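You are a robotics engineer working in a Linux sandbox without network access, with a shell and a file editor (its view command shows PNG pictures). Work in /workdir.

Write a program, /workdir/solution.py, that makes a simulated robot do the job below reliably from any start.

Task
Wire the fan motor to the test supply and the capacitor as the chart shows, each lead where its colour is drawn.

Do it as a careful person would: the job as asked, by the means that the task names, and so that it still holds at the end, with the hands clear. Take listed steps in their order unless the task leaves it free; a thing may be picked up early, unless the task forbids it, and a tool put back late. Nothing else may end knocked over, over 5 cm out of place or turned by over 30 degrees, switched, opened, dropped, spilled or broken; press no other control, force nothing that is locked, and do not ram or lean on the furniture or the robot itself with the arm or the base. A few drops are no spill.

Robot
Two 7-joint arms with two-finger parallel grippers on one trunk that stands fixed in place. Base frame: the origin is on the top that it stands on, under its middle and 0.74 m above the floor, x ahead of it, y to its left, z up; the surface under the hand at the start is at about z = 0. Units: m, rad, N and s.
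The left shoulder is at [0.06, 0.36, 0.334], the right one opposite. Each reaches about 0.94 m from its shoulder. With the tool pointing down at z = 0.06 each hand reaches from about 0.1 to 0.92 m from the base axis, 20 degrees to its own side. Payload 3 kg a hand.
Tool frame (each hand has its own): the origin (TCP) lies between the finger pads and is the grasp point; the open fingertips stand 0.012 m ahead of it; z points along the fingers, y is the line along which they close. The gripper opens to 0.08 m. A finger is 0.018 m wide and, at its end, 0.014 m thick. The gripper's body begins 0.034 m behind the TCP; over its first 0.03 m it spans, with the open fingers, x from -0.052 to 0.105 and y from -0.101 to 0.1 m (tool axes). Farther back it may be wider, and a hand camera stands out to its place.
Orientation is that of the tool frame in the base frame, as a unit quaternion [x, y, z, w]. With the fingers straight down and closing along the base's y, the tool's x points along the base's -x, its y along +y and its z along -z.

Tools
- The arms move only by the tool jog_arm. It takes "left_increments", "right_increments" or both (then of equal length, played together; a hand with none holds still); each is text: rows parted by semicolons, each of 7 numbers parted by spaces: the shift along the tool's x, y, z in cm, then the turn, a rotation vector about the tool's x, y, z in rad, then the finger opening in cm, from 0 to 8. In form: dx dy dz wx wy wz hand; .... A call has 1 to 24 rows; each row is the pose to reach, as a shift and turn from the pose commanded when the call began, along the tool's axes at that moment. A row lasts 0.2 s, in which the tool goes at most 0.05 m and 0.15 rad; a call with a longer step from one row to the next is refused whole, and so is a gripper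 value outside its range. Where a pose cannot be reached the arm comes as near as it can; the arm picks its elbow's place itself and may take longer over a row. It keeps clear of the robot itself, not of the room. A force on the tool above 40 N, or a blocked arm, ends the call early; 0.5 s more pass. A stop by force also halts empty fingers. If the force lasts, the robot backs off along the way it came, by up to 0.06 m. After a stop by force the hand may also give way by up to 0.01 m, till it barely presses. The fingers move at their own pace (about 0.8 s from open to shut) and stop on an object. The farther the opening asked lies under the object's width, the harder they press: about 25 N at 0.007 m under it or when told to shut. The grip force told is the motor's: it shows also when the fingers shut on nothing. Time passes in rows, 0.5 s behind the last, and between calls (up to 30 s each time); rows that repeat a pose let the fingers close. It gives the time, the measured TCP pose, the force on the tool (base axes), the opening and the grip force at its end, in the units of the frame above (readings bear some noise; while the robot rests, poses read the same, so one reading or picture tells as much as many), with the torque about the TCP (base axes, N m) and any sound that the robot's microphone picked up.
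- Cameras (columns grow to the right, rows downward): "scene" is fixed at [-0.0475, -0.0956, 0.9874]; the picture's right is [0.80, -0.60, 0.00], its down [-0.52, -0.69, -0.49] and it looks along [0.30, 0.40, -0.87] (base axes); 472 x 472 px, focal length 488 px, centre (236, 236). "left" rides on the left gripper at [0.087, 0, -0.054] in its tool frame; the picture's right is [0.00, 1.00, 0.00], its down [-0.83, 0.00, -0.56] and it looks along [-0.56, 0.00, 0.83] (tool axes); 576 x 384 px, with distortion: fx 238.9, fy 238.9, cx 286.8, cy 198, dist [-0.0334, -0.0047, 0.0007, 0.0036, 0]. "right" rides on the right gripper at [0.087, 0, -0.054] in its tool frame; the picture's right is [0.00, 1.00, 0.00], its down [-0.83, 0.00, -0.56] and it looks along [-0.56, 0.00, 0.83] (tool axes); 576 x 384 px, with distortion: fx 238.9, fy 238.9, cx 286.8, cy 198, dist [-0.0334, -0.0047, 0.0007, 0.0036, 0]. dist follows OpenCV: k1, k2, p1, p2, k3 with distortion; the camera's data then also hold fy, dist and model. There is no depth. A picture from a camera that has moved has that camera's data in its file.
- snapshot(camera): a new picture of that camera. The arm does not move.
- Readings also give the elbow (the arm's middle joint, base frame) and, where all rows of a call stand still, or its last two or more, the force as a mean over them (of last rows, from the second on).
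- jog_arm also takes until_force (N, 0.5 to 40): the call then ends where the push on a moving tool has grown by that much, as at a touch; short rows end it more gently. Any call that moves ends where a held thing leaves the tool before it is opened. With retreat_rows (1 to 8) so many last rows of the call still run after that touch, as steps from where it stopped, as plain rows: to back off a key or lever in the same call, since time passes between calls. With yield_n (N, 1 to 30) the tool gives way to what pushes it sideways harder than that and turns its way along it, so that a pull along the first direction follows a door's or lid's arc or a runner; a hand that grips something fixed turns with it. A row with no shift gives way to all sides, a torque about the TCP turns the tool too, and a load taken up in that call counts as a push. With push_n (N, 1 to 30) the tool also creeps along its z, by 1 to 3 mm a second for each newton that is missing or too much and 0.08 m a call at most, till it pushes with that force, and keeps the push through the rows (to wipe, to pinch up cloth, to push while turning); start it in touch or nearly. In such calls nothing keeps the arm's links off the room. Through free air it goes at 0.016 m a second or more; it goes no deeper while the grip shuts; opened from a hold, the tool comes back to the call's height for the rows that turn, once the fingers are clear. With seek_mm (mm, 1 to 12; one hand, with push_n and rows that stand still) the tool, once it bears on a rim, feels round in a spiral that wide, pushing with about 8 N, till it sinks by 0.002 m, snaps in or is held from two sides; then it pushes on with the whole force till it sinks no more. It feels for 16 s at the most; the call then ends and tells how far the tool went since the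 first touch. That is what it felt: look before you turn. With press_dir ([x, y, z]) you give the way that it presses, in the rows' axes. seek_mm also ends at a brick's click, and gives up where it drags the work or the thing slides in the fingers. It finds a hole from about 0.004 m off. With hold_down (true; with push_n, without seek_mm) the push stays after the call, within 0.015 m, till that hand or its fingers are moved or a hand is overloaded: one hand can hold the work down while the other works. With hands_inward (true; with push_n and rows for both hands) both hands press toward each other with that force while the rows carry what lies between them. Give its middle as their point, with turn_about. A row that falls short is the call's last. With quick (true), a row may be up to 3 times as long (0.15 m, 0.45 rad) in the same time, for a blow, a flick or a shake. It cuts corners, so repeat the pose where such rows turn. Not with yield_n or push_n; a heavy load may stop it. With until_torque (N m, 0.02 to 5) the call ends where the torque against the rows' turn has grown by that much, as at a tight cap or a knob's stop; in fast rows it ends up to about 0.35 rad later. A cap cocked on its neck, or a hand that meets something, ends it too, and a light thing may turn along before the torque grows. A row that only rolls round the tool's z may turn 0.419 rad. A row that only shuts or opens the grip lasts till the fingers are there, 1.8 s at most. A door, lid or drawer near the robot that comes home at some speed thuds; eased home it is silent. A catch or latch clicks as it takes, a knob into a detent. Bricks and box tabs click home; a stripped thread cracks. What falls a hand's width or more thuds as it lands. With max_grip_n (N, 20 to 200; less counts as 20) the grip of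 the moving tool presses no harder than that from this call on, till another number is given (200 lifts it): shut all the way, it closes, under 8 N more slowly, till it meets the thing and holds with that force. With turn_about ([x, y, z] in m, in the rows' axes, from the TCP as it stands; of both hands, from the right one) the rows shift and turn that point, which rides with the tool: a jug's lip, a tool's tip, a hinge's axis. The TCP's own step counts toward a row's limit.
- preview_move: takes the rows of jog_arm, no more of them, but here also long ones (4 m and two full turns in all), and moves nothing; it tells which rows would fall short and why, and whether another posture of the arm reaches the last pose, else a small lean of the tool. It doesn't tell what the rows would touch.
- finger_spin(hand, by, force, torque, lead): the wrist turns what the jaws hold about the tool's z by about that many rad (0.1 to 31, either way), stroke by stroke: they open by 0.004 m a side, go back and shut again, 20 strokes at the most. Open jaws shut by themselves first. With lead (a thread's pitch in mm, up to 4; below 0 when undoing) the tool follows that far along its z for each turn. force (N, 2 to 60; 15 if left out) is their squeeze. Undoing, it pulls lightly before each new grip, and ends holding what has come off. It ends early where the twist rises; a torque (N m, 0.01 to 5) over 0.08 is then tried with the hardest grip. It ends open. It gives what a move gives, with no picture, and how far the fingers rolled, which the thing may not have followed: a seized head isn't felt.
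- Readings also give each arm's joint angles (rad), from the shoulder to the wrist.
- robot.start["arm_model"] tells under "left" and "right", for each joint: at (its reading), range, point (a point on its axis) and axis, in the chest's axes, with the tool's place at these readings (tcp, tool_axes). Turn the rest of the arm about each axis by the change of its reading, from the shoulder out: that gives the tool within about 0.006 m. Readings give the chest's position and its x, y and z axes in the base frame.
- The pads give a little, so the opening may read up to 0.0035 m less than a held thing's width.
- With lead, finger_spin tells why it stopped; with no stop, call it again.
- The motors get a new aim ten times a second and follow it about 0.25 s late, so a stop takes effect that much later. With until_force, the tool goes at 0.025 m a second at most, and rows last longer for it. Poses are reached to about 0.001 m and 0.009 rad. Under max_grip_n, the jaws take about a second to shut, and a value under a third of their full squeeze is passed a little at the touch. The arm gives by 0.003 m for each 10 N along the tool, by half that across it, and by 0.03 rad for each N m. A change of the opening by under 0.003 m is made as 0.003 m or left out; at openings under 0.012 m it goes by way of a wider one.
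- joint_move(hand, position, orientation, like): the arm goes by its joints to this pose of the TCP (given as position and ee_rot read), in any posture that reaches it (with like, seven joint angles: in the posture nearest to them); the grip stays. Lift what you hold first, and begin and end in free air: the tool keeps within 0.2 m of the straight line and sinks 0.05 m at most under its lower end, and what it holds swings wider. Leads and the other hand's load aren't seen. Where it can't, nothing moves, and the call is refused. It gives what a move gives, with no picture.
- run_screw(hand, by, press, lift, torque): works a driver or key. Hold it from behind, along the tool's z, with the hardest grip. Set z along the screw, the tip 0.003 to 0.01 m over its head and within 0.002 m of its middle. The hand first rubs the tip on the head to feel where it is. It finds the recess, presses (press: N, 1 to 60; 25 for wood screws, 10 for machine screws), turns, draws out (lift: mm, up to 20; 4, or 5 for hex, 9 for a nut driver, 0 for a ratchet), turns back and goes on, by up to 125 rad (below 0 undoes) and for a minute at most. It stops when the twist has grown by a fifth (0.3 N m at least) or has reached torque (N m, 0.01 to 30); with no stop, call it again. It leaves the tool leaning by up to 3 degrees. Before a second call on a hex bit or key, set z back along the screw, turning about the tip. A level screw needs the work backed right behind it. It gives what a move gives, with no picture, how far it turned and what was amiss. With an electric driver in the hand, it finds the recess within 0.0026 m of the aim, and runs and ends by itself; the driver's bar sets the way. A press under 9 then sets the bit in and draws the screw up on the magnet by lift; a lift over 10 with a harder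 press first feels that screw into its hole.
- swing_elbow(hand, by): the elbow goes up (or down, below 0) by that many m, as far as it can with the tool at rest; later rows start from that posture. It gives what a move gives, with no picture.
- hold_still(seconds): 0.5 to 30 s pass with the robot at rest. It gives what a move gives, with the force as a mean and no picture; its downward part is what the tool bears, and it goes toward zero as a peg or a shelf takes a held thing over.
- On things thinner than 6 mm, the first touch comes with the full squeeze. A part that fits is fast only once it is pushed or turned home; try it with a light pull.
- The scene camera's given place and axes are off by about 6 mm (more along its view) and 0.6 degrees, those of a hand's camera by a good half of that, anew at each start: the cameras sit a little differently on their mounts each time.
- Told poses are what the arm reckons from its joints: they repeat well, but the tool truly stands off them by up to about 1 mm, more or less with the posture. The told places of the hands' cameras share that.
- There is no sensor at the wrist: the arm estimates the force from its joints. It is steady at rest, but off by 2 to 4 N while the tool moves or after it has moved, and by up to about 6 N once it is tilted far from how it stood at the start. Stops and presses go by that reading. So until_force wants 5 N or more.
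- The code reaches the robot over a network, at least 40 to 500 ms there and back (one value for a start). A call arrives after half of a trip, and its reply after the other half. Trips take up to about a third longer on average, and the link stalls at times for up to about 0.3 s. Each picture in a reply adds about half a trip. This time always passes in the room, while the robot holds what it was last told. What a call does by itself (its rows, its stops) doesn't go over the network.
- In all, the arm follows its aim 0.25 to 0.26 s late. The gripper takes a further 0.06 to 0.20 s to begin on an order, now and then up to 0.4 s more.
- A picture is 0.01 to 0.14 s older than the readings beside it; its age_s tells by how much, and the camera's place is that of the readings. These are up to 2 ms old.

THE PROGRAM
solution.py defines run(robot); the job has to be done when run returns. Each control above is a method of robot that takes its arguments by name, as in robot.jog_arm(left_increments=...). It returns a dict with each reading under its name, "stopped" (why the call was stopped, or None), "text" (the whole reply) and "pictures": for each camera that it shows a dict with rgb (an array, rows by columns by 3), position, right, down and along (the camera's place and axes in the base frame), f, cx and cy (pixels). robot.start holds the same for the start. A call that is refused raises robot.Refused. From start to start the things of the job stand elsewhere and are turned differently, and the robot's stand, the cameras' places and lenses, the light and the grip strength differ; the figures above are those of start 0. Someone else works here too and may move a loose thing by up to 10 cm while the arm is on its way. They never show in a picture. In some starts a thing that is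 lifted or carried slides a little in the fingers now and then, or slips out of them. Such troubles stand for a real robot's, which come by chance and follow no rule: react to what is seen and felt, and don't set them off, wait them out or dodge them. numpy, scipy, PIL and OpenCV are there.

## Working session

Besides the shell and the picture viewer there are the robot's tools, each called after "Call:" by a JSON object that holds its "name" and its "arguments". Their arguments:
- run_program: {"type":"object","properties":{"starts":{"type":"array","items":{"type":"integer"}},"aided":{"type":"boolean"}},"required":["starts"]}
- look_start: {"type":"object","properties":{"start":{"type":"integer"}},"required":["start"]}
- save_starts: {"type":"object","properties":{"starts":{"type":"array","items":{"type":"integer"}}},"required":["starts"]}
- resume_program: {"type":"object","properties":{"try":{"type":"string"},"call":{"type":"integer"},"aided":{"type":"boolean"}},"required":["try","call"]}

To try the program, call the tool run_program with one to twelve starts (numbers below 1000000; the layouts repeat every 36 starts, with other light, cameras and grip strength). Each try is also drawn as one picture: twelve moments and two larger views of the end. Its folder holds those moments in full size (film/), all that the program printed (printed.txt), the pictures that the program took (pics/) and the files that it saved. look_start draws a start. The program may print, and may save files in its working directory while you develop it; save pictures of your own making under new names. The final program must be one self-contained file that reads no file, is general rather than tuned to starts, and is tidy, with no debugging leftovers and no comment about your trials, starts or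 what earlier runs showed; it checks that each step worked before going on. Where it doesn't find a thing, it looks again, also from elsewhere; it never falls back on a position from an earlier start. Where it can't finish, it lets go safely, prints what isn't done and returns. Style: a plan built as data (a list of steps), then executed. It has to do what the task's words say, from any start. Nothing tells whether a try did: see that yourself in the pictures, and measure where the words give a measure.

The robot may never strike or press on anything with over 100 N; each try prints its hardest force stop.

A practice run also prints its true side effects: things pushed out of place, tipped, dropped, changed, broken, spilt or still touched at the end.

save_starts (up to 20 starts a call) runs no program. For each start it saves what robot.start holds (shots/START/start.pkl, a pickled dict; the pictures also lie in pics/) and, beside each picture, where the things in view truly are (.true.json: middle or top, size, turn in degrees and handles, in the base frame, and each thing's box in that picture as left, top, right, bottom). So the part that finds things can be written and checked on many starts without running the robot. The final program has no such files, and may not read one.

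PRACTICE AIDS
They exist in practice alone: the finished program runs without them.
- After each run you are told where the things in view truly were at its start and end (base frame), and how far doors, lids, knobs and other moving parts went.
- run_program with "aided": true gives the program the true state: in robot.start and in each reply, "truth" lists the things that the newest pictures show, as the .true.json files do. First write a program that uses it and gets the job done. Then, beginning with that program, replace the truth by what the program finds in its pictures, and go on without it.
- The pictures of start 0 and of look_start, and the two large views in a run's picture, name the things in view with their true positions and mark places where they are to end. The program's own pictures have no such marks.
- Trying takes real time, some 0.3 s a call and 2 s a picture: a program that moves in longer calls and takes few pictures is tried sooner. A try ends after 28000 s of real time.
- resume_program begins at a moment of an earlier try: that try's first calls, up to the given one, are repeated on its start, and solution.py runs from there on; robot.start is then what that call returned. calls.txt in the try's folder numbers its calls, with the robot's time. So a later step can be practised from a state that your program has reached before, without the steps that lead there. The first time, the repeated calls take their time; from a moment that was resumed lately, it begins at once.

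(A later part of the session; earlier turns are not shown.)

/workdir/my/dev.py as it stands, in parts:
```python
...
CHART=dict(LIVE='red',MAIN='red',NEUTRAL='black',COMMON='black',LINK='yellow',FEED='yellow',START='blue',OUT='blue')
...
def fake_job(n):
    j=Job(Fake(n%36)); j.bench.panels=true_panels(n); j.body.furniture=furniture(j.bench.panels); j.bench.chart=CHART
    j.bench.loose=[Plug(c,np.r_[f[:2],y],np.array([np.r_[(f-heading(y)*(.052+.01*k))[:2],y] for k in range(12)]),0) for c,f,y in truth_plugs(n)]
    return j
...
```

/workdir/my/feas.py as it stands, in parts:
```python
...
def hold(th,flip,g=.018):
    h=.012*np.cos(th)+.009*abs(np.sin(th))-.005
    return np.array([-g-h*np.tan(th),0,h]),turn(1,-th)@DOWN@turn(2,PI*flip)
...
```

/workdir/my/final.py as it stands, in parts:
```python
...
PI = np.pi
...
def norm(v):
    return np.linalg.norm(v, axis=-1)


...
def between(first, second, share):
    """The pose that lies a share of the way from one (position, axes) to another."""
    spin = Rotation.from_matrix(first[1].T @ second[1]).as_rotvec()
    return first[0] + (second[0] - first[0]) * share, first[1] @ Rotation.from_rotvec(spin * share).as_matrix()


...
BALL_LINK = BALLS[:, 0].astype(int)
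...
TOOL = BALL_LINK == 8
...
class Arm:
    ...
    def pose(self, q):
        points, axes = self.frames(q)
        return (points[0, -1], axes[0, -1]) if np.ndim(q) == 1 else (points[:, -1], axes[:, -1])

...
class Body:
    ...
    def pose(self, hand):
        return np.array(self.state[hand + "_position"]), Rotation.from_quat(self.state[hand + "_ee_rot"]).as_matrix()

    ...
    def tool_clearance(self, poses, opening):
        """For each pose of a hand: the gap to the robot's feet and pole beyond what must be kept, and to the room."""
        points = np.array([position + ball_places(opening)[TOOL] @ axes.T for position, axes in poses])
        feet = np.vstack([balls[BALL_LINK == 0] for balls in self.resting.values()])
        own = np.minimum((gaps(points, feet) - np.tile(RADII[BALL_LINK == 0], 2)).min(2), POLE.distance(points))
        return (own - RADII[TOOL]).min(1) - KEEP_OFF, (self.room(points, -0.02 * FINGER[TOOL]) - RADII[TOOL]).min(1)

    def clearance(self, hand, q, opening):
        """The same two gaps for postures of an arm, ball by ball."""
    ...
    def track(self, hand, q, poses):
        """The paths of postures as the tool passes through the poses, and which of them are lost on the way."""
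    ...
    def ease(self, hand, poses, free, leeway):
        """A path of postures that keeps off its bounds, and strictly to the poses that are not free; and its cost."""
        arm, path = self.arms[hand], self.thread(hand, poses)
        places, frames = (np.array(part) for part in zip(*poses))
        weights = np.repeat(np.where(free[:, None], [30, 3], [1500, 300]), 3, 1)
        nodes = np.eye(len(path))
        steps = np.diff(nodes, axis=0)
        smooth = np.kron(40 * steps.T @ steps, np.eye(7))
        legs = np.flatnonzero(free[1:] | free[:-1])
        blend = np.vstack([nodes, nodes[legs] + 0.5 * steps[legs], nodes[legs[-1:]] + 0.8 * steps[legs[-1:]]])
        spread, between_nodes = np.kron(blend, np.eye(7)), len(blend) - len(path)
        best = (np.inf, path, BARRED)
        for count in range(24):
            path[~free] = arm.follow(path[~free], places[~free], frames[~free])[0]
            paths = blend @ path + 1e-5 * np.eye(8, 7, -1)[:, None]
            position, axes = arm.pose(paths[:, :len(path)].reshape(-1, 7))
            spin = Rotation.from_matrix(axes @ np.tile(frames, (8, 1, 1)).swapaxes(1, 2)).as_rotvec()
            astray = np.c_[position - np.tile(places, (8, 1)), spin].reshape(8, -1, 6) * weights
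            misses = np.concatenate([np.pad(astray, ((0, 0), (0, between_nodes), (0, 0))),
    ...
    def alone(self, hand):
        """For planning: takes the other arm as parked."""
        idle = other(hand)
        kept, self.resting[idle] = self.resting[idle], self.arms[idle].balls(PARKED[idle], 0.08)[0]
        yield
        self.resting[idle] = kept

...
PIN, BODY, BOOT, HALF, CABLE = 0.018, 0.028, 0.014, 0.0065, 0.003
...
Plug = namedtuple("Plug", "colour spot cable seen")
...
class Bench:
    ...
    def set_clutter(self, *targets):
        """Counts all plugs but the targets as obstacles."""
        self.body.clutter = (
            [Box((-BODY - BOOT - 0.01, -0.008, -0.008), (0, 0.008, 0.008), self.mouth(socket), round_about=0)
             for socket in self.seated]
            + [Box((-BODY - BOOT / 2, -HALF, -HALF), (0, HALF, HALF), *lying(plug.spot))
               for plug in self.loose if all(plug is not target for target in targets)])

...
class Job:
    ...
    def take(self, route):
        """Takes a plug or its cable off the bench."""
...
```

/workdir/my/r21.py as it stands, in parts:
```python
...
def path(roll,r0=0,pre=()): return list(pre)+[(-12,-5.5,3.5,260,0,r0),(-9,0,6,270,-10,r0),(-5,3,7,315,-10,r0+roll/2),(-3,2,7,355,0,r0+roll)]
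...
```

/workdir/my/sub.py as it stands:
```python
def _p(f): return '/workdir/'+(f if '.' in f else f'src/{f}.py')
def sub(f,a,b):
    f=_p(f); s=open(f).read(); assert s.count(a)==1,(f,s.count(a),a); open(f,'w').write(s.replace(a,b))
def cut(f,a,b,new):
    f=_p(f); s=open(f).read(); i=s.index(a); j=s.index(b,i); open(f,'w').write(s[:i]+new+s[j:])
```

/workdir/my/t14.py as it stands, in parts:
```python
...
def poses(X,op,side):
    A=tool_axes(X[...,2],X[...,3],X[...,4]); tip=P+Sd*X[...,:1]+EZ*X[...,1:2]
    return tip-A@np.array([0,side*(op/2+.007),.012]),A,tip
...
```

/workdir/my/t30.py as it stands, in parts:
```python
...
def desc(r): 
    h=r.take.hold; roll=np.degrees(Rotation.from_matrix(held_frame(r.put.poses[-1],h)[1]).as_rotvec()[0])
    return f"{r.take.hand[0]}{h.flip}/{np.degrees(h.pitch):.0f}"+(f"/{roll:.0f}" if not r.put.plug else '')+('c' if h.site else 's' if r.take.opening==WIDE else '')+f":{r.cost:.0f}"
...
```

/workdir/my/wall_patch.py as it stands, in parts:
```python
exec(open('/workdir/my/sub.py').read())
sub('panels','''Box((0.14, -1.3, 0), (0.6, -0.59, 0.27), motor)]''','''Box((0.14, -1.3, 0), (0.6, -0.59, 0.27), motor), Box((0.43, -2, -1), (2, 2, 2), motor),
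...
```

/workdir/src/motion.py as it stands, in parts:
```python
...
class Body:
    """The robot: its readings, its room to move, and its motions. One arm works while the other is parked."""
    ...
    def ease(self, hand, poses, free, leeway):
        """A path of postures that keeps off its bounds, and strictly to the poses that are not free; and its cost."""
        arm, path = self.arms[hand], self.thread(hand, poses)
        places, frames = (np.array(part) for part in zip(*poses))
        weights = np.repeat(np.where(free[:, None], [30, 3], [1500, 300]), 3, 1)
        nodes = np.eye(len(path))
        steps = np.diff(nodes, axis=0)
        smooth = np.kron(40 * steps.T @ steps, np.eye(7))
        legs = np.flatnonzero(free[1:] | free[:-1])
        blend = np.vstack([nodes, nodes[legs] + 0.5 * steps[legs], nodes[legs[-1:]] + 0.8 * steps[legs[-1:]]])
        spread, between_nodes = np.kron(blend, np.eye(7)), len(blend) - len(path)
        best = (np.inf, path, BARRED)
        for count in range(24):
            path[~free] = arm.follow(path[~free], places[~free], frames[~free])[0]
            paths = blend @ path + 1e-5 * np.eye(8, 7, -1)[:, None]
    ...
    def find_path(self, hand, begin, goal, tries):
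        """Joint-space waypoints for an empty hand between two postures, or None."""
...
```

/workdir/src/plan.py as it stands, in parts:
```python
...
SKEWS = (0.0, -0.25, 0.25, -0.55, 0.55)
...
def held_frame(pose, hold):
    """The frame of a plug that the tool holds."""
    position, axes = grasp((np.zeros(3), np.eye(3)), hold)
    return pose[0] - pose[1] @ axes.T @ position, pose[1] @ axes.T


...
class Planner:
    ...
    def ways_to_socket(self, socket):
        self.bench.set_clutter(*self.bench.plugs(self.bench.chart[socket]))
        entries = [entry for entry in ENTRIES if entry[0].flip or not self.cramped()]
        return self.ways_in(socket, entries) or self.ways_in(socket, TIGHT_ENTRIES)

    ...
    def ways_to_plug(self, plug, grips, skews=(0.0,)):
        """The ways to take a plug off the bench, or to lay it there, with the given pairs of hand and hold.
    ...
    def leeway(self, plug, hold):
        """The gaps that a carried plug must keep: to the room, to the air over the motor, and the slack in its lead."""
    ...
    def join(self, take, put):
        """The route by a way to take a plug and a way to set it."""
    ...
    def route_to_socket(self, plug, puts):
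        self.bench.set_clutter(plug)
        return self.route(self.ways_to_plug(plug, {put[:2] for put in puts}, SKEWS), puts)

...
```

```bash
cd /workdir && sed -n 75,175p src/core.py; grep "GO yellow\|DBG trace\|DBG sweep\|refused\|swing off" runs/064_start315/log.txt | sed -n 1,75p | cut -c1-150 | tail -50
```

```text
def withdrawn(pose, distance):
    return shifted(pose, -distance * pose[1][:, 2])


class Box:
    """An obstacle given by two corners in its own frame; with round_about, the cylinder about that axis within them."""

    def __init__(self, low, high, origin=(0, 0, 0), axes=np.eye(3), round_about=None):
        low, high = np.array(low, float), np.array(high, float)
        self.axes, self.round_about = axes, round_about
        self.middle = np.asarray(origin) + axes @ (low + high) / 2
        self.half = (high - low) / 2

    def distance(self, points):
        local = np.abs((points - self.middle) @ self.axes)
        d = local - self.half
        if self.round_about is not None:
            k = self.round_about
            d = np.stack([d[..., k], np.hypot(local[..., k - 1], local[..., k - 2]) - self.half[k - 1]], -1)
        out = np.maximum(d, 0)
        return np.sqrt(np.einsum("...i,...i", out, out)) + np.minimum(d.max(-1), 0)

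    def hides(self, eye, points):
        rays = (points - eye) @ self.axes + 1e-9
        hits = (np.array([-self.half, self.half])[:, None] - (eye - self.middle) @ self.axes) / rays
        return np.maximum(hits.min(0).max(1), 0) < np.minimum(hits.max(0).min(1), 1)


# ---------------------------------------------------------------- the arms

# Link lengths (a, d, alpha) of the right arm; the left one is its mirror image.
LINKS = [(0, 0, 0), (0, 0, -PI / 2), (0, 0.316, PI / 2), (0.0825, 0, PI / 2),
         (-0.0825, 0.384, -PI / 2), (0, 0, PI / 2), (0.088, 0, PI / 2)]
SIGNS = np.array([1, 1, 1, -1, 1, -1, 1.0])
OFFSETS = np.array([0, 0, 0, 0, 0, PI, PI / 4])
WRIST_TO_TCP = 0.207
FLANGE = turn(2, 3 * PI / 4)

# Balls (link, x, y, z, radius) that fill the arm; link 0 is the foot, link 8 the tool, its fingers last.
BALLS = np.array(
    [(0, 0.006, 0.0065, z, 0.0735) for z in np.linspace(-0.31, -0.19, 6)]
    + [(0, -0.09, 0.035, -0.3, 0.065), (0, -0.09, -0.035, -0.3, 0.065), (0, -0.06, 0, -0.264, 0.065),
       (1, 0, 0, -0.17, 0.06), (1, 0, 0, -0.12, 0.06), (1, 0, -0.04, -0.06, 0.055),
       (1, 0, -0.03, 0, 0.06), (1, 0, -0.075, 0, 0.056),
       (2, 0, 0, 0.03, 0.06), (2, 0, 0, 0.075, 0.056), (2, 0, -0.06, 0.04, 0.055),
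       (2, 0, -0.12, 0, 0.06), (2, 0, -0.17, 0, 0.06),
       (3, 0, 0, -0.1, 0.06), (3, 0, 0, -0.06, 0.055), (3, 0.04, 0.03, -0.03, 0.05),
       (3, 0.08, 0.06, 0, 0.055), (3, 0.08, 0.02, 0, 0.055),
       (4, 0, 0, 0.02, 0.055), (4, 0, 0, 0.06, 0.055), (4, -0.04, 0.04, 0.03, 0.05),
       (4, -0.08, 0.06, 0, 0.055), (4, -0.08, 0.095, 0, 0.06),
       (5, 0, 0, -0.22, 0.06), (5, 0, 0.05, -0.18, 0.045), (5, 0, 0.08, -0.14, 0.033),
       (5, 0, 0.085, -0.11, 0.033), (5, 0, 0.09, -0.08, 0.033), (5, 0, 0.095, -0.05, 0.033),
       (5, 0, 0.03, 0, 0.05), (5, 0, 0.082, 0, 0.05),
       (6, 0, 0, 0, 0.048), (6, 0.04, 0, 0, 0.045), (6, 0.088, 0.048, 0, 0.045),
       (6, 0.088, 0.02, 0, 0.047), (6, 0.088, -0.015, 0, 0.047),
       (7, 0, 0, 0.07, 0.047), (7, 0.035, 0.035, 0.08, 0.028), (7, 0.05, 0.05, 0.083, 0.022)]
    + [(8, 0, y, -0.056, 0.021) for y in (-0.078, -0.05, 0.05, 0.078)]
    + [(8, x, y, -0.04, 0.005) for x in (-0.014, 0.014) for y in np.linspace(-0.05, 0.05, 13)]
    + [(8, x, y, -0.04, 0.005) for x in (-0.011, 0.011) for y in (-0.091, 0.091)]
    + [(8, x, y, -0.06, 0.009) for x in (-0.011, 0.011) for y in (-0.091, 0.091)]
    + [(8, x, y, -0.1, 0.009) for x in (-0.0135, 0.0135) for y in (-0.088, 0.088)]
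    + [(8, 0, y, -0.082, 0.026) for y in (-0.075, -0.04, 0.04, 0.075)]
    + [(8, 0, 0, -0.078, 0.031), (8, 0.055, 0, -0.076, 0.01), (8, 0.092, 0, -0.062, 0.013)]
    + [(8, x, y, z, 0.004) for x, z in ((0.095, -0.053), (0.083, -0.061), (0.104, -0.068)) for y in (-0.01, 0.01)]
    + [(8, x, y, z, 0.003) for x, z in ((-0.033, -0.047), (-0.049, -0.047), (-0.049, -0.079)) for y in (-0.015, 0.015)]
    + [(8, 0, s * y, z, r) for y, z, r in ((0.007, 0.003, 0.009), (0.012, -0.012, 0.01), (0.014, -0.026, 0.011))
       for s in (-1, 1)])
BALL_LINK = BALLS[:, 0].astype(int)
RADII = BALLS[:, 4]
FINGER = np.arange(len(BALLS)) >= len(BALLS) - 6
TOOL = BALL_LINK == 8
SHOULDER_END = np.isin(BALL_LINK, (1, 2)) & (RADII == 0.056)
INNER, OUTER = (BALL_LINK > 0) & (BALL_LINK < 5 + (BALLS[:, 3] < -0.06)), BALL_LINK >= 5
# For the balls of one arm that can meet, the distance at which they touch.
TOUCH = np.array([[ra + rb if a <= 2 or b - a >= 3 else -1 for b, rb in zip(BALL_LINK[OUTER], RADII[OUTER])]
                  for a, ra in zip(BALL_LINK[INNER], RADII[INNER])])


def ball_places(opening):
    local = BALLS[:, 1:4].copy()
    local[FINGER, 1] += np.sign(local[FINGER, 1]) * opening / 2
    return local


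def gaps(a, b):
    """Distances between two sets of points, for many postures at once."""
    square = (a * a).sum(-1)[..., None] + (b * b).sum(-1)[..., None, :] - 2 * a @ np.swapaxes(b, -1, -2)
    return np.sqrt(np.maximum(square, 0))


class Arm:
    """Kinematics of one arm."""

    def __init__(self, hand, start):
        model = start["arm_model"][hand]
        self.mirror = np.array([1, -1 if hand == "left" else 1, 1.0])
        self.shoulder = np.array(start["chest position"]) + model["point"][1]
        self.range = np.array(model["range"])

    def frames(self, q):
DBG sweep True 2 0.16 [ 0.16  0.06 -0.17 -0.02 -0.07  0.06  0.05] [0.186 0.058 0.113] None
DBG trace g 21,8,7/41,-0,-10 13,-16,1.3/114.0,67
DBG sweep True 2 0.21 [ 0.21 -0.02 -0.21  0.01  0.05 -0.02 -0.04] [0.198 0.068 0.08 ] None
DBG trace g 22,12,3/12,5,-2 14,-17,1.3/113.0,67
DBG sweep True 5 0.21 [-0.02  0.04  0.    0.04  0.12  0.03 -0.15] [0.198 0.116 0.042] None
DBG trace g 21,14,4/8,8,0 14,-18,1.4/124.0,66
DBG sweep True 1 0.21 [ 0.04 -0.02 -0.05  0.03  0.1  -0.02 -0.1 ] [0.197 0.134 0.058] None
DBG trace g 23,21,11/-5,21,-7 9,-2,0.7/115.0,90
DBG sweep True 6 0.22 [-0.27 -0.08  0.22  0.03  0.18 -0.04 -0.22] [0.22  0.216 0.127] None
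DBG trace g 26,41,10/1,17,-10 10,11,0.7/145.0,90
DBG sweep True 8 0.06 [ 0.06 -0.   -0.06  0.01  0.01  0.   -0.01] [0.247 0.412 0.113] None
DBG trace g 23,41,9/-4,17,-16 10,12,0.7/144.0,90
DBG sweep True 3 0.21 [ 0.2  -0.01 -0.21  0.01  0.03 -0.   -0.04] [0.219 0.418 0.106] None
DBG trace g 22,41,9/-8,16,-20 10,12,0.7/144.0,90
DBG sweep True 1 0.26 [ 0.23 -0.01 -0.26  0.01  0.06 -0.01 -0.09] [0.208 0.415 0.102] None
DBG trace g 19,45,8/6,17,-22 10,13,0.7/149.0,90
DBG sweep False 1 0.17 [ 0.2  -0.01 -0.11  0.02  0.05 -0.02 -0.07] [0.175 0.45  0.094] stopped in row 4 (left hand): the force on the tool changed by 
DBG trace g 18,47,8/13,17,-20 10,15,0.7/150.0,90
DBG sweep True 1 0.16 [ 0.14 -0.01 -0.16  0.01  0.06 -0.01 -0.08] [0.165 0.469 0.09 ] None
DBG trace g 19,46,8/8,17,-20 10,15,0.7/150.0,90
DBG sweep False 6 0.19 [-0.58  0.18 -0.15  0.   -0.01 -0.03 -0.54] [0.173 0.457 0.093] stopped in row 2 (left hand): the force on the tool changed by 
GO yellow(0.087,0.140,-131) r0/0  -> (0.429,0.165,60) cost 5.8 t 405 snap 17
DBG sweep True 8 0.2 [ 0.03 -0.2  -0.07  0.01  0.14 -0.17 -0.05] [0.162 0.132 0.131] None
DBG sweep True 8 0.09 [-0.02 -0.1  -0.01  0.01  0.06 -0.09 -0.03] [0.215 0.086 0.233] None
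DBG sweep True 8 0.13 [-0.07 -0.12  0.    0.02  0.08 -0.1  -0.06] [0.249 0.036 0.336] None
DBG sweep True 8 0.11 [-0.08 -0.11  0.01  0.01  0.08 -0.07 -0.07] [0.292 0.013 0.431] None
DBG sweep True 8 0.08 [-0.   -0.07 -0.02  0.01  0.05 -0.06 -0.03] [0.359 0.082 0.226] None
DBG sweep True 7 0.19 [-0.12  0.16  0.17 -0.02 -0.19  0.15  0.07] [0.418 0.146 0.042] None
GO yellow(0.433,0.167,131) l1/20/-15/16 skew -> socket cost 16.8 t 527 snap 23
DBG trace g 42,15,5/160,-1,0 31,-3,0.9/-23.0,90
DBG sweep True 2 0.18 [ 0.19 -0.07 -0.18  0.01  0.14 -0.03 -0.1 ] [0.436 0.146 0.06 ] None
DBG trace g 40,14,8/153,-2,-0 31,-3,0.9/-23.0,90
DBG sweep True 2 0.17 [ 0.18 -0.09 -0.17  0.01  0.14 -0.03 -0.1 ] [0.415 0.13  0.094] None
DBG trace g 36,12,13/144,-4,-1 31,-3,0.7/-23.0,90
DBG sweep True 3 0.21 [ 0.19 -0.21 -0.2   0.02  0.22 -0.08 -0.17] [0.38  0.108 0.142] None
DBG trace g 33,10,18/135,-4,-1 31,-3,0.7/-23.0,90
DBG sweep True 3 0.21 [-0.02 -0.21 -0.    0.02  0.17 -0.09 -0.14] [0.344 0.088 0.193] None
DBG trace g 24,6,32/110,-3,0 28,-5,1.5/8.0,63
DBG sweep True 8 0.17 [-0.13 -0.16  0.06  0.01  0.11 -0.08 -0.12] [0.245 0.038 0.331] None
DBG trace g 16,-2,43/90,3,2
DBG sweep True 8 0.11 [-0.1  -0.11  0.02  0.01  0.08 -0.06 -0.08] [ 0.159 -0.04   0.438] None
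DBG trace g 16,-3,31/84,3,4 13,-12,1.3/-5.0,67
DBG sweep True 8 0.04 [-0.02 -0.04  0.01  0.    0.02 -0.02 -0.02] [ 0.156 -0.048  0.321] None
DBG trace g 18,3,21/74,3,2
DBG sweep True 5 0.17 [ 0.1   0.17 -0.07 -0.02 -0.12  0.11  0.1 ] [0.17  0.014 0.219] None
DBG trace g 19,6,13/59,2,-5 14,-11,0.9/29.0,90
DBG sweep True 4 0.19 [ 0.18  0.2  -0.19 -0.02 -0.18  0.15  0.12] [0.176 0.048 0.145] None
DBG trace g 20,7,10/52,2,-9 14,-11,0.9/29.0,90
DBG sweep True 2 0.17 [ 0.17  0.08 -0.18 -0.01 -0.08  0.06  0.06] [0.187 0.058 0.112] None
DBG trace g 21,8,7/41,-0,-12 14,-11,0.9/29.0,90
```

```bash
cd /workdir && cat my/t43.py; cat my/t90.py; cat my/t89.py; ls runs/064_start315 | head -50; grep -n "joint_move" runs/064_start315/calls.txt | sed -n 1,3p | cut -c1-300
```

```text
exec(open('/workdir/my/t30.py').read().split("def one")[0]); P=builtins.print
order=['LINK','FEED','START','OUT','COMMON','NEUTRAL','MAIN','LIVE']
n,s=int(sys.argv[1]),sys.argv[2]; x,y,yaw=map(float,sys.argv[3:6])
j=fake_job(n); b=j.bench; pl=j.planner; b.seated=set(order[:order.index(s)])
H=Plug(CHART[s],np.array([x,y,np.radians(yaw)]),np.zeros((0,3)),0); b.loose=[H]
puts=pl.ways_to_socket(s)
if len(sys.argv)>6: puts=[w for w in puts if f"{w.hand[0]}{w.hold.flip}/{np.degrees(w.hold.pitch):.0f}"==sys.argv[6]]
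r=pl.route_to_socket(H,puts); P(r and desc(r),r and r.take.hold.back)
if r:
  arm=j.body.arms[r.take.hand]
  with j.body.alone(r.take.hand):
    for q in r.path[-12:]:
        o,a=held_frame(arm.pose(q),r.take.hold); own,room=j.body.clearance(r.take.hand,q[None],.013)
        P('tip',((o+a[:,0]*PIN)*1000).round(),'ypr',Rotation.from_matrix(a).as_euler('ZYX',degrees=True).round(),'lee',(pl.leeway(H,r.take.hold)(*arm.pose(q[None]))[0,:3]*1000).round(1),'own %.1f room %.1f'%(own.min()*1e3,room.min()*1e3))
exec(open('/workdir/my/q0.py').read())
import inspect,textwrap
src=open('/workdir/src/motion.py').read(); i=src.index('    def ease('); k=src.index('    def find_path(')
e=textwrap.dedent(src[i:k]).replace("        if total < best[0]:","        w=np.abs(misses[0]); TR.append('%.0f/%.1f@%d:%d/%.2f'%(total,w.max(),w.max(1).argmax()-len(path),w.max(0).argmax(),np.abs(steps@path).max()))\n        if total < best[0]:")
exec(e); Body.ease=ease
for s,seated,spot in(('LINK',[],(.35,.14,67)),('START',['LINK','FEED'],(.3,.137,85))):
    j=fake_job(27); b=j.bench; pl=j.planner; b.seated=set(seated); H=Plug(CHART[s],np.array(spot)*[1,1,PI/180],np.zeros((0,3)),0); b.loose=[H]; seen=set()
    for put in sorted(pl.ways_to_socket(s),key=lambda w:w.costs.min()):
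        if put.hold.flip and put.hold.pitch not in seen and len(seen)<3 and put.hold.pitch<.5:
            seen.add(put.hold.pitch); b.set_clutter(H); TR=[]; r=pl.join(pl.ways_to_plug(H,[put[:2]])[0],put); P(desc(r),len(BALLS),*TR)
exec(open('/workdir/my/t30.py').read().split("def one")[0]); P=builtins.print
def one(a):
    s,seated,y,yaw=a; j=fake_job(27); b=j.bench; pl=j.planner; b.seated=set(seated); b.loose=[]; puts=pl.ways_to_socket(s); o=f'{s} y{y} yaw{yaw} puts{len(puts)}: '
    for x in np.arange(.07,.2,.02):
        H=Plug(CHART[s],np.array([x,y,np.radians(yaw)]),np.zeros((0,3)),0); b.loose=[H]; b.set_clutter(H)
        o+=' %.2f:%d/%d/%d'%(x,len(pl.ways_to_socket(s)),(b.set_clutter(H),len(pl.ways_to_plug(H,{p[:2] for p in puts},SKEWS)))[1],len(pl.ways_to_move(H)))
    return o
if __name__=='__main__':
    with Pool(2) as p:
        for o in p.imap(one,[('FEED',['LINK'],y,yaw) for y in(.18,.19,.2,.21) for yaw in(-90,-100)]): P(o,flush=True)
cal.json
calls.txt
film
film.png
log.txt
pics
printed.txt
snap06.pkl
snap07.pkl
snap08.pkl
snap09.pkl
snap10.pkl
snap11.pkl
snap12.pkl
snap13.pkl
snap14.pkl
snap15.pkl
snap16.pkl
snap17.pkl
snap18.pkl
snap19.pkl
snap20.pkl
snap21.pkl
snap22.pkl
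snap23.pkl
snap24.pkl
snap25.pkl
snap26.pkl
snap27.pkl
snap28.pkl
snap29.pkl
snap30.pkl
snap31.pkl
snap32.pkl
snap33.pkl
snap34.pkl
snap35.pkl
snap36.pkl
snap37.pkl
snap38.pkl
snap39.pkl
snap40.pkl
snap41.pkl
snap42.pkl
snap43.pkl
solution.py
3:3 4.8 s joint_move
4:4 7.0 s joint_move
6:6 11.3 s joint_move
```

```bash
cd /workdir && export OMP_NUM_THREADS=1 && cat > my/t91.py <<'E'
exec(open('/workdir/my/t30.py').read().split("def one")[0]); P=builtins.print
def rollof(w): return round(np.degrees(Rotation.from_matrix(held_frame(w.poses[-1],w.hold)[1]).as_rotvec()[0]))
for s,seated,spot,key in (('LINK',[],(.169,.16,58),(20,-15)),('LINK',[],(.335,.148,48),(20,-15)),('LINK',[],(.166,.157,62),(20,-20)),('START',[],(.355,.175,80),(0,-15)),('START',['LINK','FEED'],(.355,.175,80),(8,-12))):
    j=fake_job(27); b=j.bench; pl=j.planner; b.seated=set(seated); body=j.body
    H=Plug(CHART[s],np.array(spot)*[1,1,PI/180],np.zeros((0,3)),0); b.loose=[H]
    puts=[w for w in pl.ways_to_socket(s) if (round(np.degrees(w.hold.pitch)),rollof(w))==key]
    r=pl.route_to_socket(H,puts); P(s,r and desc(r))
    if not r: continue
    arm=body.arms['left']
    with body.alone('left'):
        for a,q in zip(r.path[-9:],r.path[-8:]):
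            t=body.track('left',a[None],[arm.pose(q)])[0][0,0]
            o=[]
            for x in (q,t):
                own,room=body.clearance('left',x[None],.013); o.append('own %.0f(L%d) tool %.0f room %.0f'%(own[0,~TOOL].min()*1e3,BALL_LINK[own[0,~TOOL].argmin()],own[0,TOOL].min()*1e3,room.min()*1e3))
            P((arm.pose(q)[0]*1000).round(),q.round(2),*o)
E
python my/t91.py
```

```text
LINK l1/20/-15s:13
[228. 420. 109.] [-1.06  0.03  0.27  2.87 -2.66 -0.4  -1.21] own 44(L7) tool 29 room 20 own 46(L7) tool 29 room 20
[218. 418. 107.] [-1.15  0.06  0.3   2.88 -2.66 -0.42 -1.31] own 35(L7) tool 22 room 19 own 37(L7) tool 22 room 19
[208. 415. 102.] [-1.25  0.13  0.32  2.87 -2.67 -0.43 -1.41] own 28(L7) tool 14 room 18 own 30(L7) tool 14 room 18
[164. 469.  91.] [-1.52  0.18  0.17  2.86 -2.69 -0.42 -1.46] own 35(L7) tool 15 room 27 own 35(L7) tool 15 room 27
[156. 494.  85.] [-1.68  0.21  0.19  2.84 -2.64 -0.39 -1.58] own 39(L7) tool 23 room 36 own 39(L7) tool 23 room 36
[156. 507.  82.] [-1.82  0.24  0.26  2.82 -2.62 -0.38 -1.74] own 39(L7) tool 21 room 40 own 39(L7) tool 21 room 40
[150. 535.  80.] [-1.95  0.27  0.32  2.77 -2.6  -0.38 -1.91] own 47(L7) tool 26 room 47 own 47(L7) tool 26 room 47
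[161. 523.  80.] [-2.06  0.33  0.42  2.77 -2.62 -0.4  -2.12] own 35(L7) tool 12 room 39 own 35(L7) tool 12 room 39
LINK l1/20/-15:7
[225. 420. 110.] [-1.22  0.03  0.4   2.88 -2.65 -0.41 -1.23] own 35(L7) tool 27 room 20 own 36(L7) tool 27 room 20
[208. 430. 113.] [-1.32  0.03  0.38  2.89 -2.67 -0.44 -1.33] own 22(L7) tool 19 room 16 own 23(L7) tool 19 room 16
[185. 445. 103.] [-1.46  0.12  0.31  2.88 -2.7  -0.44 -1.43] own 23(L7) tool 12 room 19 own 24(L7) tool 12 room 19
[141. 495.  92.] [-1.71  0.14  0.18  2.87 -2.69 -0.39 -1.48] own 35(L7) tool 20 room 51 own 35(L7) tool 20 room 51
[156. 494.  87.] [-1.78  0.2   0.26  2.85 -2.63 -0.39 -1.61] own 37(L7) tool 23 room 39 own 37(L7) tool 23 room 39
[155. 507.  83.] [-1.89  0.24  0.31  2.82 -2.62 -0.38 -1.75] own 38(L7) tool 20 room 41 own 38(L7) tool 20 room 41
[150. 535.  80.] [-2.    0.27  0.36  2.77 -2.61 -0.38 -1.91] own 46(L7) tool 26 room 47 own 46(L7) tool 26 room 47
[161. 523.  80.] [-2.08  0.34  0.44  2.77 -2.63 -0.39 -2.1 ] own 35(L7) tool 12 room 39 own 35(L7) tool 12 room 39
LINK l1/20/-20s:13
[222. 422. 112.] [-0.88  0.01  0.07  2.88 -2.66 -0.41 -1.23] own 50(L7) tool 26 room 20 own 52(L7) tool 26 room 20
[202. 434. 113.] [-1.01  0.02  0.04  2.89 -2.69 -0.45 -1.32] own 37(L7) tool 17 room 15 own 40(L7) tool 17 room 15
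[182. 444.  93.] [-1.15  0.18  0.03  2.85 -2.69 -0.44 -1.41] own 38(L7) tool 11 room 21 own 38(L7) tool 11 room 21
[132. 495.  82.] [-1.43  0.19 -0.1   2.84 -2.68 -0.39 -1.44] own 38(L7) tool 19 room 40 own 38(L7) tool 19 room 40
[150. 493.  82.] [-1.53  0.21  0.03  2.84 -2.63 -0.4  -1.56] own 40(L7) tool 22 room 36 own 40(L7) tool 22 room 36
[149. 507.  78.] [-1.67  0.25  0.12  2.81 -2.62 -0.39 -1.7 ] own 40(L7) tool 20 room 38 own 40(L7) tool 20 room 38
[142. 534.  71.] [-1.82  0.29  0.2   2.75 -2.63 -0.38 -1.86] own 47(L7) tool 24 room 44 own 47(L7) tool 24 room 44
[153. 524.  80.] [-1.95  0.38  0.31  2.71 -2.67 -0.48 -2.04] own 43(L7) tool 15 room 47 own 43(L7) tool 15 room 47
START None
START l1/8/-12:10
[242. 418. 110.] [-0.48  0.01 -0.22  2.86 -2.65 -0.38 -1.07] own 67(L7) tool 40 room 21 own 66(L6) tool 40 room 21
[231. 417. 107.] [-0.6   0.04 -0.15  2.87 -2.65 -0.39 -1.15] own 60(L7) tool 31 room 20 own 60(L7) tool 31 room 20
[222. 417. 105.] [-0.72  0.05 -0.07  2.87 -2.65 -0.41 -1.24] own 55(L7) tool 24 room 20 own 55(L7) tool 24 room 20
[206. 419. 105.] [-0.86  0.08 -0.02  2.88 -2.67 -0.44 -1.33] own 46(L7) tool 14 room 18 own 46(L7) tool 14 room 18
[172. 463.  94.] [-1.12  0.13 -0.09  2.87 -2.69 -0.42 -1.4 ] own 38(L7) tool 15 room 20 own 38(L7) tool 15 room 20
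[166. 484.  89.] [-1.3   0.15 -0.03  2.86 -2.65 -0.39 -1.48] own 41(L7) tool 24 room 25 own 41(L7) tool 24 room 25
[159. 513.  90.] [-1.47  0.14  0.02  2.83 -2.61 -0.37 -1.57] own 49(L7) tool 33 room 25 own 49(L7) tool 33 room 25
[182. 482.  79.] [-1.52  0.17  0.23  2.86 -2.62 -0.31 -1.78] own 28(L7) tool 6 room 16 own 28(L7) tool 6 room 16
```

```bash
cd /workdir && export OMP_NUM_THREADS=1 && cat > my/t92.py <<'E'
exec(open('/workdir/my/t30.py').read().split("def one")[0]); P=builtins.print
if os.environ.get('X'): exec(open(os.environ['X']).read())
def rollof(w): return round(np.degrees(Rotation.from_matrix(held_frame(w.poses[-1],w.hold)[1]).as_rotvec()[0]))
def dense(j,r):
    arm=j.body.arms[r.take.hand]; ps=[arm.pose(q) for q in r.path[-16:]]
    D=[between(a,b,s) for a,b in zip(ps,ps[1:]) for s in np.arange(12)/12]
    lee=j.planner.leeway(r.take.plug,r.take.hold)(np.array([d[0] for d in D]),np.array([d[1] for d in D]))[:,:3].min(1)
    pin=np.array([(lambda o,a:o+a[:,0]*PIN)(*held_frame(d,r.take.hold)) for d in D]); real=j.body.room(pin)
    own,room=j.body.tool_clearance(D,.013)
    return 'lee %.0f pin %.0f@%s own %.0f room %.0f leg %.0f dq %.2f'%(lee.min()*1e3,real.min()*1e3,(pin[real.argmin()]*1e3).round(),own.min()*1e3,room.min()*1e3,max(norm(a[0]-b[0]) for a,b in zip(ps,ps[1:]))*1e3,np.abs(np.diff(r.path,axis=0)).max())
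def one(a):
    n,s,seated,spot=a; j=fake_job(n); b=j.bench; pl=j.planner; b.seated=set(seated); out=[]
    H=Plug(CHART[s],np.array(spot)*[1,1,PI/180],np.zeros((0,3)),0); b.loose=[H]
    for put in sorted(pl.ways_to_socket(s),key=lambda w:w.costs.min())[:int(os.environ.get('K',4))]:
        b.set_clutter(H); t=pl.ways_to_plug(H,[put[:2]],SKEWS)
        if t: t0=time.time(); r=pl.join(min(t,key=lambda w:w.costs.min()),put); out.append(f'{n} {s} {desc(r)} b{put.hold.back*1e3:.0f} put{put.costs.min():.1f} '+dense(j,r)+' %.1fs'%(time.time()-t0))
    return '\n'.join(out)
C={'t':[(27,'LINK',[],(.335,.148,48)),(27,'LINK',[],(.169,.16,58)),(27,'START',[],(.3,.137,85)),(27,'START',['LINK','FEED'],(.3,.137,85))],
   'm':[(0,'LINK',[],(.25,.1,80)),(0,'START',['LINK','FEED'],(.48,.115,60)),(2,'LINK',[],(.25,.05,80)),(2,'START',['LINK','FEED'],(.48,.065,60))]}
if __name__=='__main__':
    with Pool(2) as p:
        for o in p.imap(one,sum((C[k] for k in sys.argv[1]),[])): P(o,flush=True)
E
time python my/t92.py tm
```

```text
27 LINK l1/35/-40:217 b16 put1.7 lee -10 pin -10@[407. 329. 229.] own 12 room -19 leg 392 dq 1.40 12.8s
27 LINK l1/20/-15:7 b16 put1.7 lee 2 pin 2@[208. 458.  81.] own 10 room 13 leg 68 dq 0.25 11.7s
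27 LINK l1/20/-20:10 b24 put2.3 lee -1 pin -1@[211. 458.  64.] own 9 room 13 leg 80 dq 0.28 9.4s
27 LINK l1/35/-30:164 b16 put2.9 lee -4 pin -4@[280. 286. 107.] own 14 room -6 leg 143 dq 1.03 7.1s
27 LINK l1/35/-40s:233 b16 put1.7 lee -10 pin -10@[381. 465. 164.] own 12 room -11 leg 366 dq 1.67 9.4s
27 LINK l1/20/-15s:13 b16 put1.7 lee 1 pin 1@[209. 457.  73.] own 8 room 12 leg 70 dq 0.27 5.4s
27 LINK l1/20/-20s:14 b24 put2.3 lee -1 pin -1@[211. 460.  70.] own 10 room 13 leg 76 dq 0.27 16.4s
27 LINK l1/35/-30s:198 b16 put2.9 lee -16 pin 0@[287. 269.  95.] own 11 room -17 leg 215 dq 1.63 14.1s
27 START l1/8/-12:9 b5 put4.2 lee 6 pin 6@[204. 483.  71.] own 8 room 12 leg 56 dq 0.27 5.6s
27 START l1/4/-12:9 b11 put4.3 lee 4 pin 4@[206. 455.  84.] own 7 room 11 leg 64 dq 0.24 4.6s
27 START l1/6/-12:9 b8 put4.3 lee 5 pin 5@[205. 454.  84.] own 8 room 11 leg 61 dq 0.25 4.9s
27 START l1/4/-8:10 b8 put5.0 lee 5 pin 5@[205. 454.  85.] own 7 room 12 leg 52 dq 0.22 5.0s
27 START l1/8/-12:9 b5 put4.2 lee 6 pin 6@[204. 483.  71.] own 8 room 12 leg 56 dq 0.27 5.5s
27 START l1/4/-12:9 b11 put4.3 lee 4 pin 4@[206. 455.  84.] own 7 room 11 leg 64 dq 0.24 5.2s
27 START l1/6/-12:9 b8 put4.3 lee 5 pin 5@[205. 454.  84.] own 8 room 11 leg 61 dq 0.25 6.5s
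27 START l1/4/-8:10 b8 put5.0 lee 5 pin 5@[205. 454.  85.] own 7 room 12 leg 52 dq 0.22 4.5s
0 LINK l0/10/-15:161 b20 put1.0 lee 3 pin 12@[248. 470.  71.] own 10 room 15 leg 141 dq 1.01 6.2s
0 LINK l0/18/-20:156 b20 put1.1 lee 1 pin 8@[255. 424.  92.] own 10 room 13 leg 109 dq 1.01 6.1s
0 LINK l0/25/-25:158 b16 put1.1 lee 9 pin 12@[248. 471.  70.] own 12 room 15 leg 109 dq 0.84 4.0s
0 LINK l0/5/-10:161 b24 put1.2 lee 3 pin 3@[259. 402.  81.] own 14 room 10 leg 72 dq 1.07 4.8s
0 START l1/0/-15:12 b24 put2.6 lee 9 pin 9@[252. 400.  75.] own 12 room 14 leg 48 dq 0.40 5.5s
0 START l1/0/-10:12 b24 put2.8 lee 8 pin 8@[253. 401.  74.] own 12 room 18 leg 52 dq 0.39 4.1s
0 START l1/6/-10:123 b20 put4.6 lee 1 pin 9@[259. 408.  95.] own 15 room 17 leg 99 dq 0.63 5.7s
0 START r1/0/30:11 b22 put6.2 lee 5 pin 5@[255. 428.  69.] own 7 room 23 leg 39 dq 0.27 3.3s
2 LINK l1/20/-30:13 b24 put4.8 lee 2 pin 2@[258. 355.  72.] own 6 room 16 leg 83 dq 0.35 4.7s
2 LINK l1/20/-25:14 b20 put5.1 lee 4 pin 4@[256. 356.  74.] own 6 room 17 leg 85 dq 0.36 4.5s
2 LINK r1/0/30s:16 b22 put6.4 lee 5 pin 5@[255. 419.  71.] own 5 room 16 leg 48 dq 0.37 5.6s
2 LINK l1/0/30s:155 b22 put7.7 lee 5 pin 5@[255. 418.  69.] own 5 room 14 leg 48 dq 0.32 3.9s
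2 START r1/0/20:11 b22 put5.8 lee 4 pin 4@[256. 376.  69.] own 5 room 24 leg 39 dq 0.26 3.3s
2 START r1/0/25:11 b22 put5.9 lee 4 pin 4@[256. 376.  68.] own 5 room 24 leg 42 dq 0.23 3.2s
2 START l1/0/25:138 b22 put6.0 lee 1 pin 1@[259. 360.  68.] own 6 room 18 leg 79 dq 0.30 6.1s
2 START l1/0/20:174 b22 put6.8 lee 2 pin 2@[258. 359.  65.] own 5 room 16 leg 82 dq 0.33 4.5s
real	1m55.169s
user	3m12.159s
sys	0m15.654s
```

```bash
cd /workdir && export OMP_NUM_THREADS=1 && cp -r src bak/src_064 && python - <<'E'
exec(open('/workdir/my/sub.py').read())
sub('motion','''        blend = np.vstack([nodes, nodes[legs] + 0.5 * steps[legs], nodes[legs[-1:]] + 0.8 * steps[legs[-1:]]])
''','''        checked = [(legs[:-7], 0.5)] + [(legs[-7:], share) for share in (0.2, 0.4, 0.6, 0.8)]
        blend = np.vstack([nodes] + [nodes[some] + share * steps[some] for some, share in checked])
''')
E
time python my/t92.py tm
```

```text
27 LINK l1/35/-40:233 b16 put1.7 lee -11 pin -10@[398. 515. 205.] own 23 room -18 leg 412 dq 1.08 11.1s
27 LINK l1/20/-15:10 b16 put1.7 lee 5 pin 5@[238. 289.  97.] own 7 room 13 leg 88 dq 0.31 18.2s
27 LINK l1/20/-20:12 b24 put2.3 lee 4 pin 4@[206. 453.  65.] own 5 room 16 leg 97 dq 0.36 19.4s
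27 LINK l1/35/-30:165 b16 put2.9 lee -5 pin -5@[280. 285. 107.] own 14 room -6 leg 145 dq 1.02 9.4s
27 LINK l1/35/-40s:222 b16 put1.7 lee -10 pin -10@[375. 460. 150.] own 23 room -8 leg 429 dq 1.77 13.9s
27 LINK l1/20/-15s:15 b16 put1.7 lee 6 pin 6@[205. 452.  73.] own 7 room 15 leg 87 dq 0.35 6.6s
27 LINK l1/20/-20s:16 b24 put2.3 lee 3 pin 3@[237. 283.  97.] own 5 room 16 leg 96 dq 0.37 19.9s
27 LINK l1/35/-30s:201 b16 put2.9 lee -12 pin 0@[287. 270.  96.] own 13 room -17 leg 222 dq 1.63 15.3s
27 START l1/8/-12:11 b5 put4.2 lee 6 pin 6@[204. 484.  71.] own 8 room 14 leg 71 dq 0.32 6.3s
27 START l1/4/-12:11 b11 put4.3 lee 6 pin 6@[204. 484.  71.] own 7 room 11 leg 82 dq 0.30 5.6s
27 START l1/6/-12:11 b8 put4.3 lee 6 pin 6@[204. 484.  71.] own 8 room 13 leg 78 dq 0.30 5.9s
27 START l1/4/-8:11 b8 put5.0 lee 6 pin 6@[204. 484.  71.] own 7 room 13 leg 59 dq 0.23 8.0s
27 START l1/8/-12:11 b5 put4.2 lee 6 pin 6@[204. 484.  71.] own 8 room 14 leg 71 dq 0.32 6.5s
27 START l1/4/-12:11 b11 put4.3 lee 6 pin 6@[204. 484.  71.] own 8 room 11 leg 82 dq 0.30 6.3s
27 START l1/6/-12:11 b8 put4.3 lee 6 pin 6@[204. 484.  71.] own 8 room 13 leg 78 dq 0.30 6.3s
27 START l1/4/-8:11 b8 put5.0 lee 6 pin 6@[204. 484.  71.] own 7 room 13 leg 60 dq 0.23 8.2s
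0 LINK l0/10/-15:166 b20 put1.0 lee 11 pin 11@[249. 402.  70.] own 14 room 15 leg 100 dq 1.13 7.3s
0 LINK l0/18/-20:160 b20 put1.1 lee 5 pin 6@[255. 408.  88.] own 11 room 7 leg 102 dq 1.05 6.1s
0 LINK l0/25/-25:161 b16 put1.1 lee 12 pin 12@[248. 471.  69.] own 17 room 16 leg 113 dq 0.83 5.6s
0 LINK l0/5/-10:162 b24 put1.2 lee 10 pin 10@[251. 401.  75.] own 12 room 15 leg 93 dq 1.07 6.5s
0 START l1/0/-15:12 b24 put2.6 lee 11 pin 11@[249. 427.  70.] own 12 room 15 leg 45 dq 0.39 7.4s
0 START l1/0/-10:11 b24 put2.8 lee 11 pin 11@[249. 427.  70.] own 12 room 19 leg 35 dq 0.37 8.1s
0 START l1/6/-10:120 b20 put4.6 lee 7 pin 7@[253. 404.  85.] own 13 room 18 leg 87 dq 0.52 10.6s
0 START r1/0/30:13 b22 put6.2 lee 5 pin 5@[255. 429.  70.] own 7 room 24 leg 47 dq 0.34 4.8s
2 LINK l1/20/-30:14 b24 put4.8 lee 5 pin 5@[259. 228.  89.] own 4 room 17 leg 96 dq 0.35 6.8s
2 LINK l1/20/-25:14 b20 put5.1 lee 5 pin 5@[255. 424.  70.] own 5 room 16 leg 100 dq 0.36 5.4s
2 LINK r1/0/30s:18 b22 put6.4 lee 5 pin 5@[255. 419.  72.] own 6 room 16 leg 47 dq 0.44 5.0s
2 LINK l1/0/30s:156 b22 put7.7 lee 4 pin 4@[256. 418.  69.] own 5 room 14 leg 61 dq 0.35 6.7s
2 START r1/0/20:13 b22 put5.8 lee 3 pin 3@[257. 359.  64.] own 5 room 24 leg 79 dq 0.26 5.8s
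2 START r1/0/25:13 b22 put5.9 lee 3 pin 3@[257. 359.  64.] own 6 room 19 leg 79 dq 0.26 5.8s
2 START l1/0/25:138 b22 put6.0 lee 1 pin 1@[259. 355.  67.] own 5 room 18 leg 93 dq 0.31 5.1s
2 START l1/0/20:174 b22 put6.8 lee 3 pin 3@[257. 354.  65.] own 5 room 18 leg 99 dq 0.34 4.5s
real	2m31.716s
user	4m6.214s
sys	0m21.176s
```

```bash
cd /workdir && export OMP_NUM_THREADS=1 && cp bak/src_064/motion.py src/motion.py && cat > my/x1.py <<'E'
import textwrap
src=open('/workdir/src/motion.py').read(); e=textwrap.dedent(src[src.index('    def ease('):src.index('    def find_path(')])
W=float(os.environ.get('W',30))
e=e.replace("    nodes = np.eye(len(path))\n","    weights[np.flatnonzero(free)[-8:], :3] = W\n    nodes = np.eye(len(path))\n")
if os.environ.get('T'): e=e.replace("blend = np.vstack([nodes, nodes[legs] + 0.5 * steps[legs], nodes[legs[-1:]] + 0.8 * steps[legs[-1:]]])","blend = np.vstack([nodes] + [nodes[some] + share * steps[some] for some, share in ((legs,.5),(legs[-8:],.25),(legs[-8:],.75))])")
exec(e); Body.ease=ease
E
sed -i "s/for put in sorted(pl.ways_to_socket(s),key/for put in sorted([w for w in pl.ways_to_socket(s) if w.hold.flip and w.hold.pitch<.5],key/" my/t92.py
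for v in "W=70" "W=60 T=1"; do echo $v; env $v X=my/x1.py K=2 python my/t92.py tm; done
```

```text
W=70
27 LINK l1/20/-15:7 b16 put1.7 lee 1 pin 1@[209. 455.  80.] own 11 room 13 leg 49 dq 0.25 15.3s
27 LINK l1/20/-20:10 b24 put2.3 lee -0 pin -0@[210. 457.  72.] own 9 room 15 leg 65 dq 0.25 12.2s
27 LINK l1/20/-15s:14 b16 put1.7 lee 2 pin 2@[208. 456.  77.] own 8 room 14 leg 67 dq 0.26 4.9s
27 LINK l1/20/-20s:14 b24 put2.3 lee -1 pin -1@[211. 456.  70.] own 11 room 15 leg 73 dq 0.25 16.5s
27 START l1/8/-12:10 b5 put4.2 lee 5 pin 5@[205. 481.  71.] own 8 room 13 leg 50 dq 0.24 4.7s
27 START l1/4/-12:10 b11 put4.3 lee 4 pin 4@[206. 454.  87.] own 7 room 11 leg 60 dq 0.21 5.6s
27 START l1/8/-12:10 b5 put4.2 lee 5 pin 5@[205. 481.  71.] own 8 room 13 leg 50 dq 0.24 4.7s
27 START l1/4/-12:10 b11 put4.3 lee 4 pin 4@[206. 454.  87.] own 7 room 11 leg 60 dq 0.21 5.2s
0 LINK l1/20/-20:13 b22 put1.9 lee 11 pin 11@[250. 403.  67.] own 14 room 19 leg 59 dq 0.41 5.3s
0 LINK l1/20/-15:15 b16 put3.7 lee 12 pin 12@[248. 469.  70.] own 15 room 16 leg 48 dq 0.43 3.9s
0 START l1/0/-15:12 b24 put2.6 lee 11 pin 11@[249. 428.  70.] own 12 room 15 leg 43 dq 0.39 8.2s
0 START l1/0/-10:11 b24 put2.8 lee 11 pin 11@[266. 279.  96.] own 12 room 18 leg 36 dq 0.37 7.3s
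2 LINK l1/20/-30:126 b24 put4.8 lee -2 pin -2@[262. 131.  68.] own 4 room 13 leg 78 dq 0.36 3.0s
2 LINK l1/20/-25:14 b20 put5.1 lee 5 pin 5@[255. 421.  70.] own 9 room 16 leg 50 dq 0.36 3.4s
2 START r1/0/20:11 b22 put5.8 lee 4 pin 4@[256. 377.  69.] own 5 room 23 leg 32 dq 0.28 4.0s
2 START r1/0/25:11 b22 put5.9 lee 4 pin 4@[256. 377.  69.] own 5 room 24 leg 33 dq 0.25 3.3s
W=60 T=1
27 LINK l1/20/-15:9 b16 put1.7 lee 3 pin 3@[209. 452.  76.] own 10 room 13 leg 56 dq 0.26 23.4s
27 LINK l1/20/-20:10 b24 put2.3 lee 3 pin 3@[210. 452.  67.] own 8 room 15 leg 72 dq 0.27 18.7s
27 LINK l1/20/-15s:14 b16 put1.7 lee 4 pin 4@[209. 451.  76.] own 8 room 14 leg 61 dq 0.26 7.0s
27 LINK l1/20/-20s:125 b24 put2.3 lee -0 pin -0@[210. 459.  70.] own 11 room 13 leg 63 dq 0.36 7.3s
27 START l1/8/-12:10 b5 put4.2 lee 6 pin 6@[204. 482.  71.] own 8 room 13 leg 51 dq 0.26 8.5s
27 START l1/4/-12:10 b11 put4.3 lee 5 pin 5@[205. 482.  71.] own 7 room 11 leg 60 dq 0.24 8.1s
27 START l1/8/-12:10 b5 put4.2 lee 6 pin 6@[204. 482.  71.] own 8 room 13 leg 51 dq 0.26 8.3s
27 START l1/4/-12:10 b11 put4.3 lee 5 pin 5@[205. 482.  71.] own 7 room 11 leg 60 dq 0.24 6.5s
0 LINK l1/20/-20:13 b22 put1.9 lee 11 pin 11@[289. 274.  97.] own 14 room 18 leg 56 dq 0.42 5.4s
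0 LINK l1/20/-15:15 b16 put3.7 lee 12 pin 12@[248. 469.  70.] own 15 room 16 leg 49 dq 0.43 4.7s
0 START l1/0/-15:117 b24 put2.6 lee 11 pin 11@[249. 427.  70.] own 12 room 15 leg 44 dq 0.54 6.9s
0 START l1/0/-10:116 b24 put2.8 lee 11 pin 11@[249. 427.  70.] own 12 room 14 leg 45 dq 0.52 5.4s
2 LINK l1/20/-30:14 b24 put4.8 lee 5 pin 5@[255. 422.  69.] own 8 room 17 leg 59 dq 0.34 5.1s
2 LINK l1/20/-25:14 b20 put5.1 lee 5 pin 5@[255. 422.  70.] own 7 room 16 leg 60 dq 0.36 4.5s
2 START r1/0/20:11 b22 put5.8 lee 4 pin 4@[256. 376.  69.] own 5 room 22 leg 38 dq 0.29 3.4s
2 START r1/0/25:11 b22 put5.9 lee 4 pin 4@[256. 376.  69.] own 5 room 24 leg 40 dq 0.27 3.4s
```

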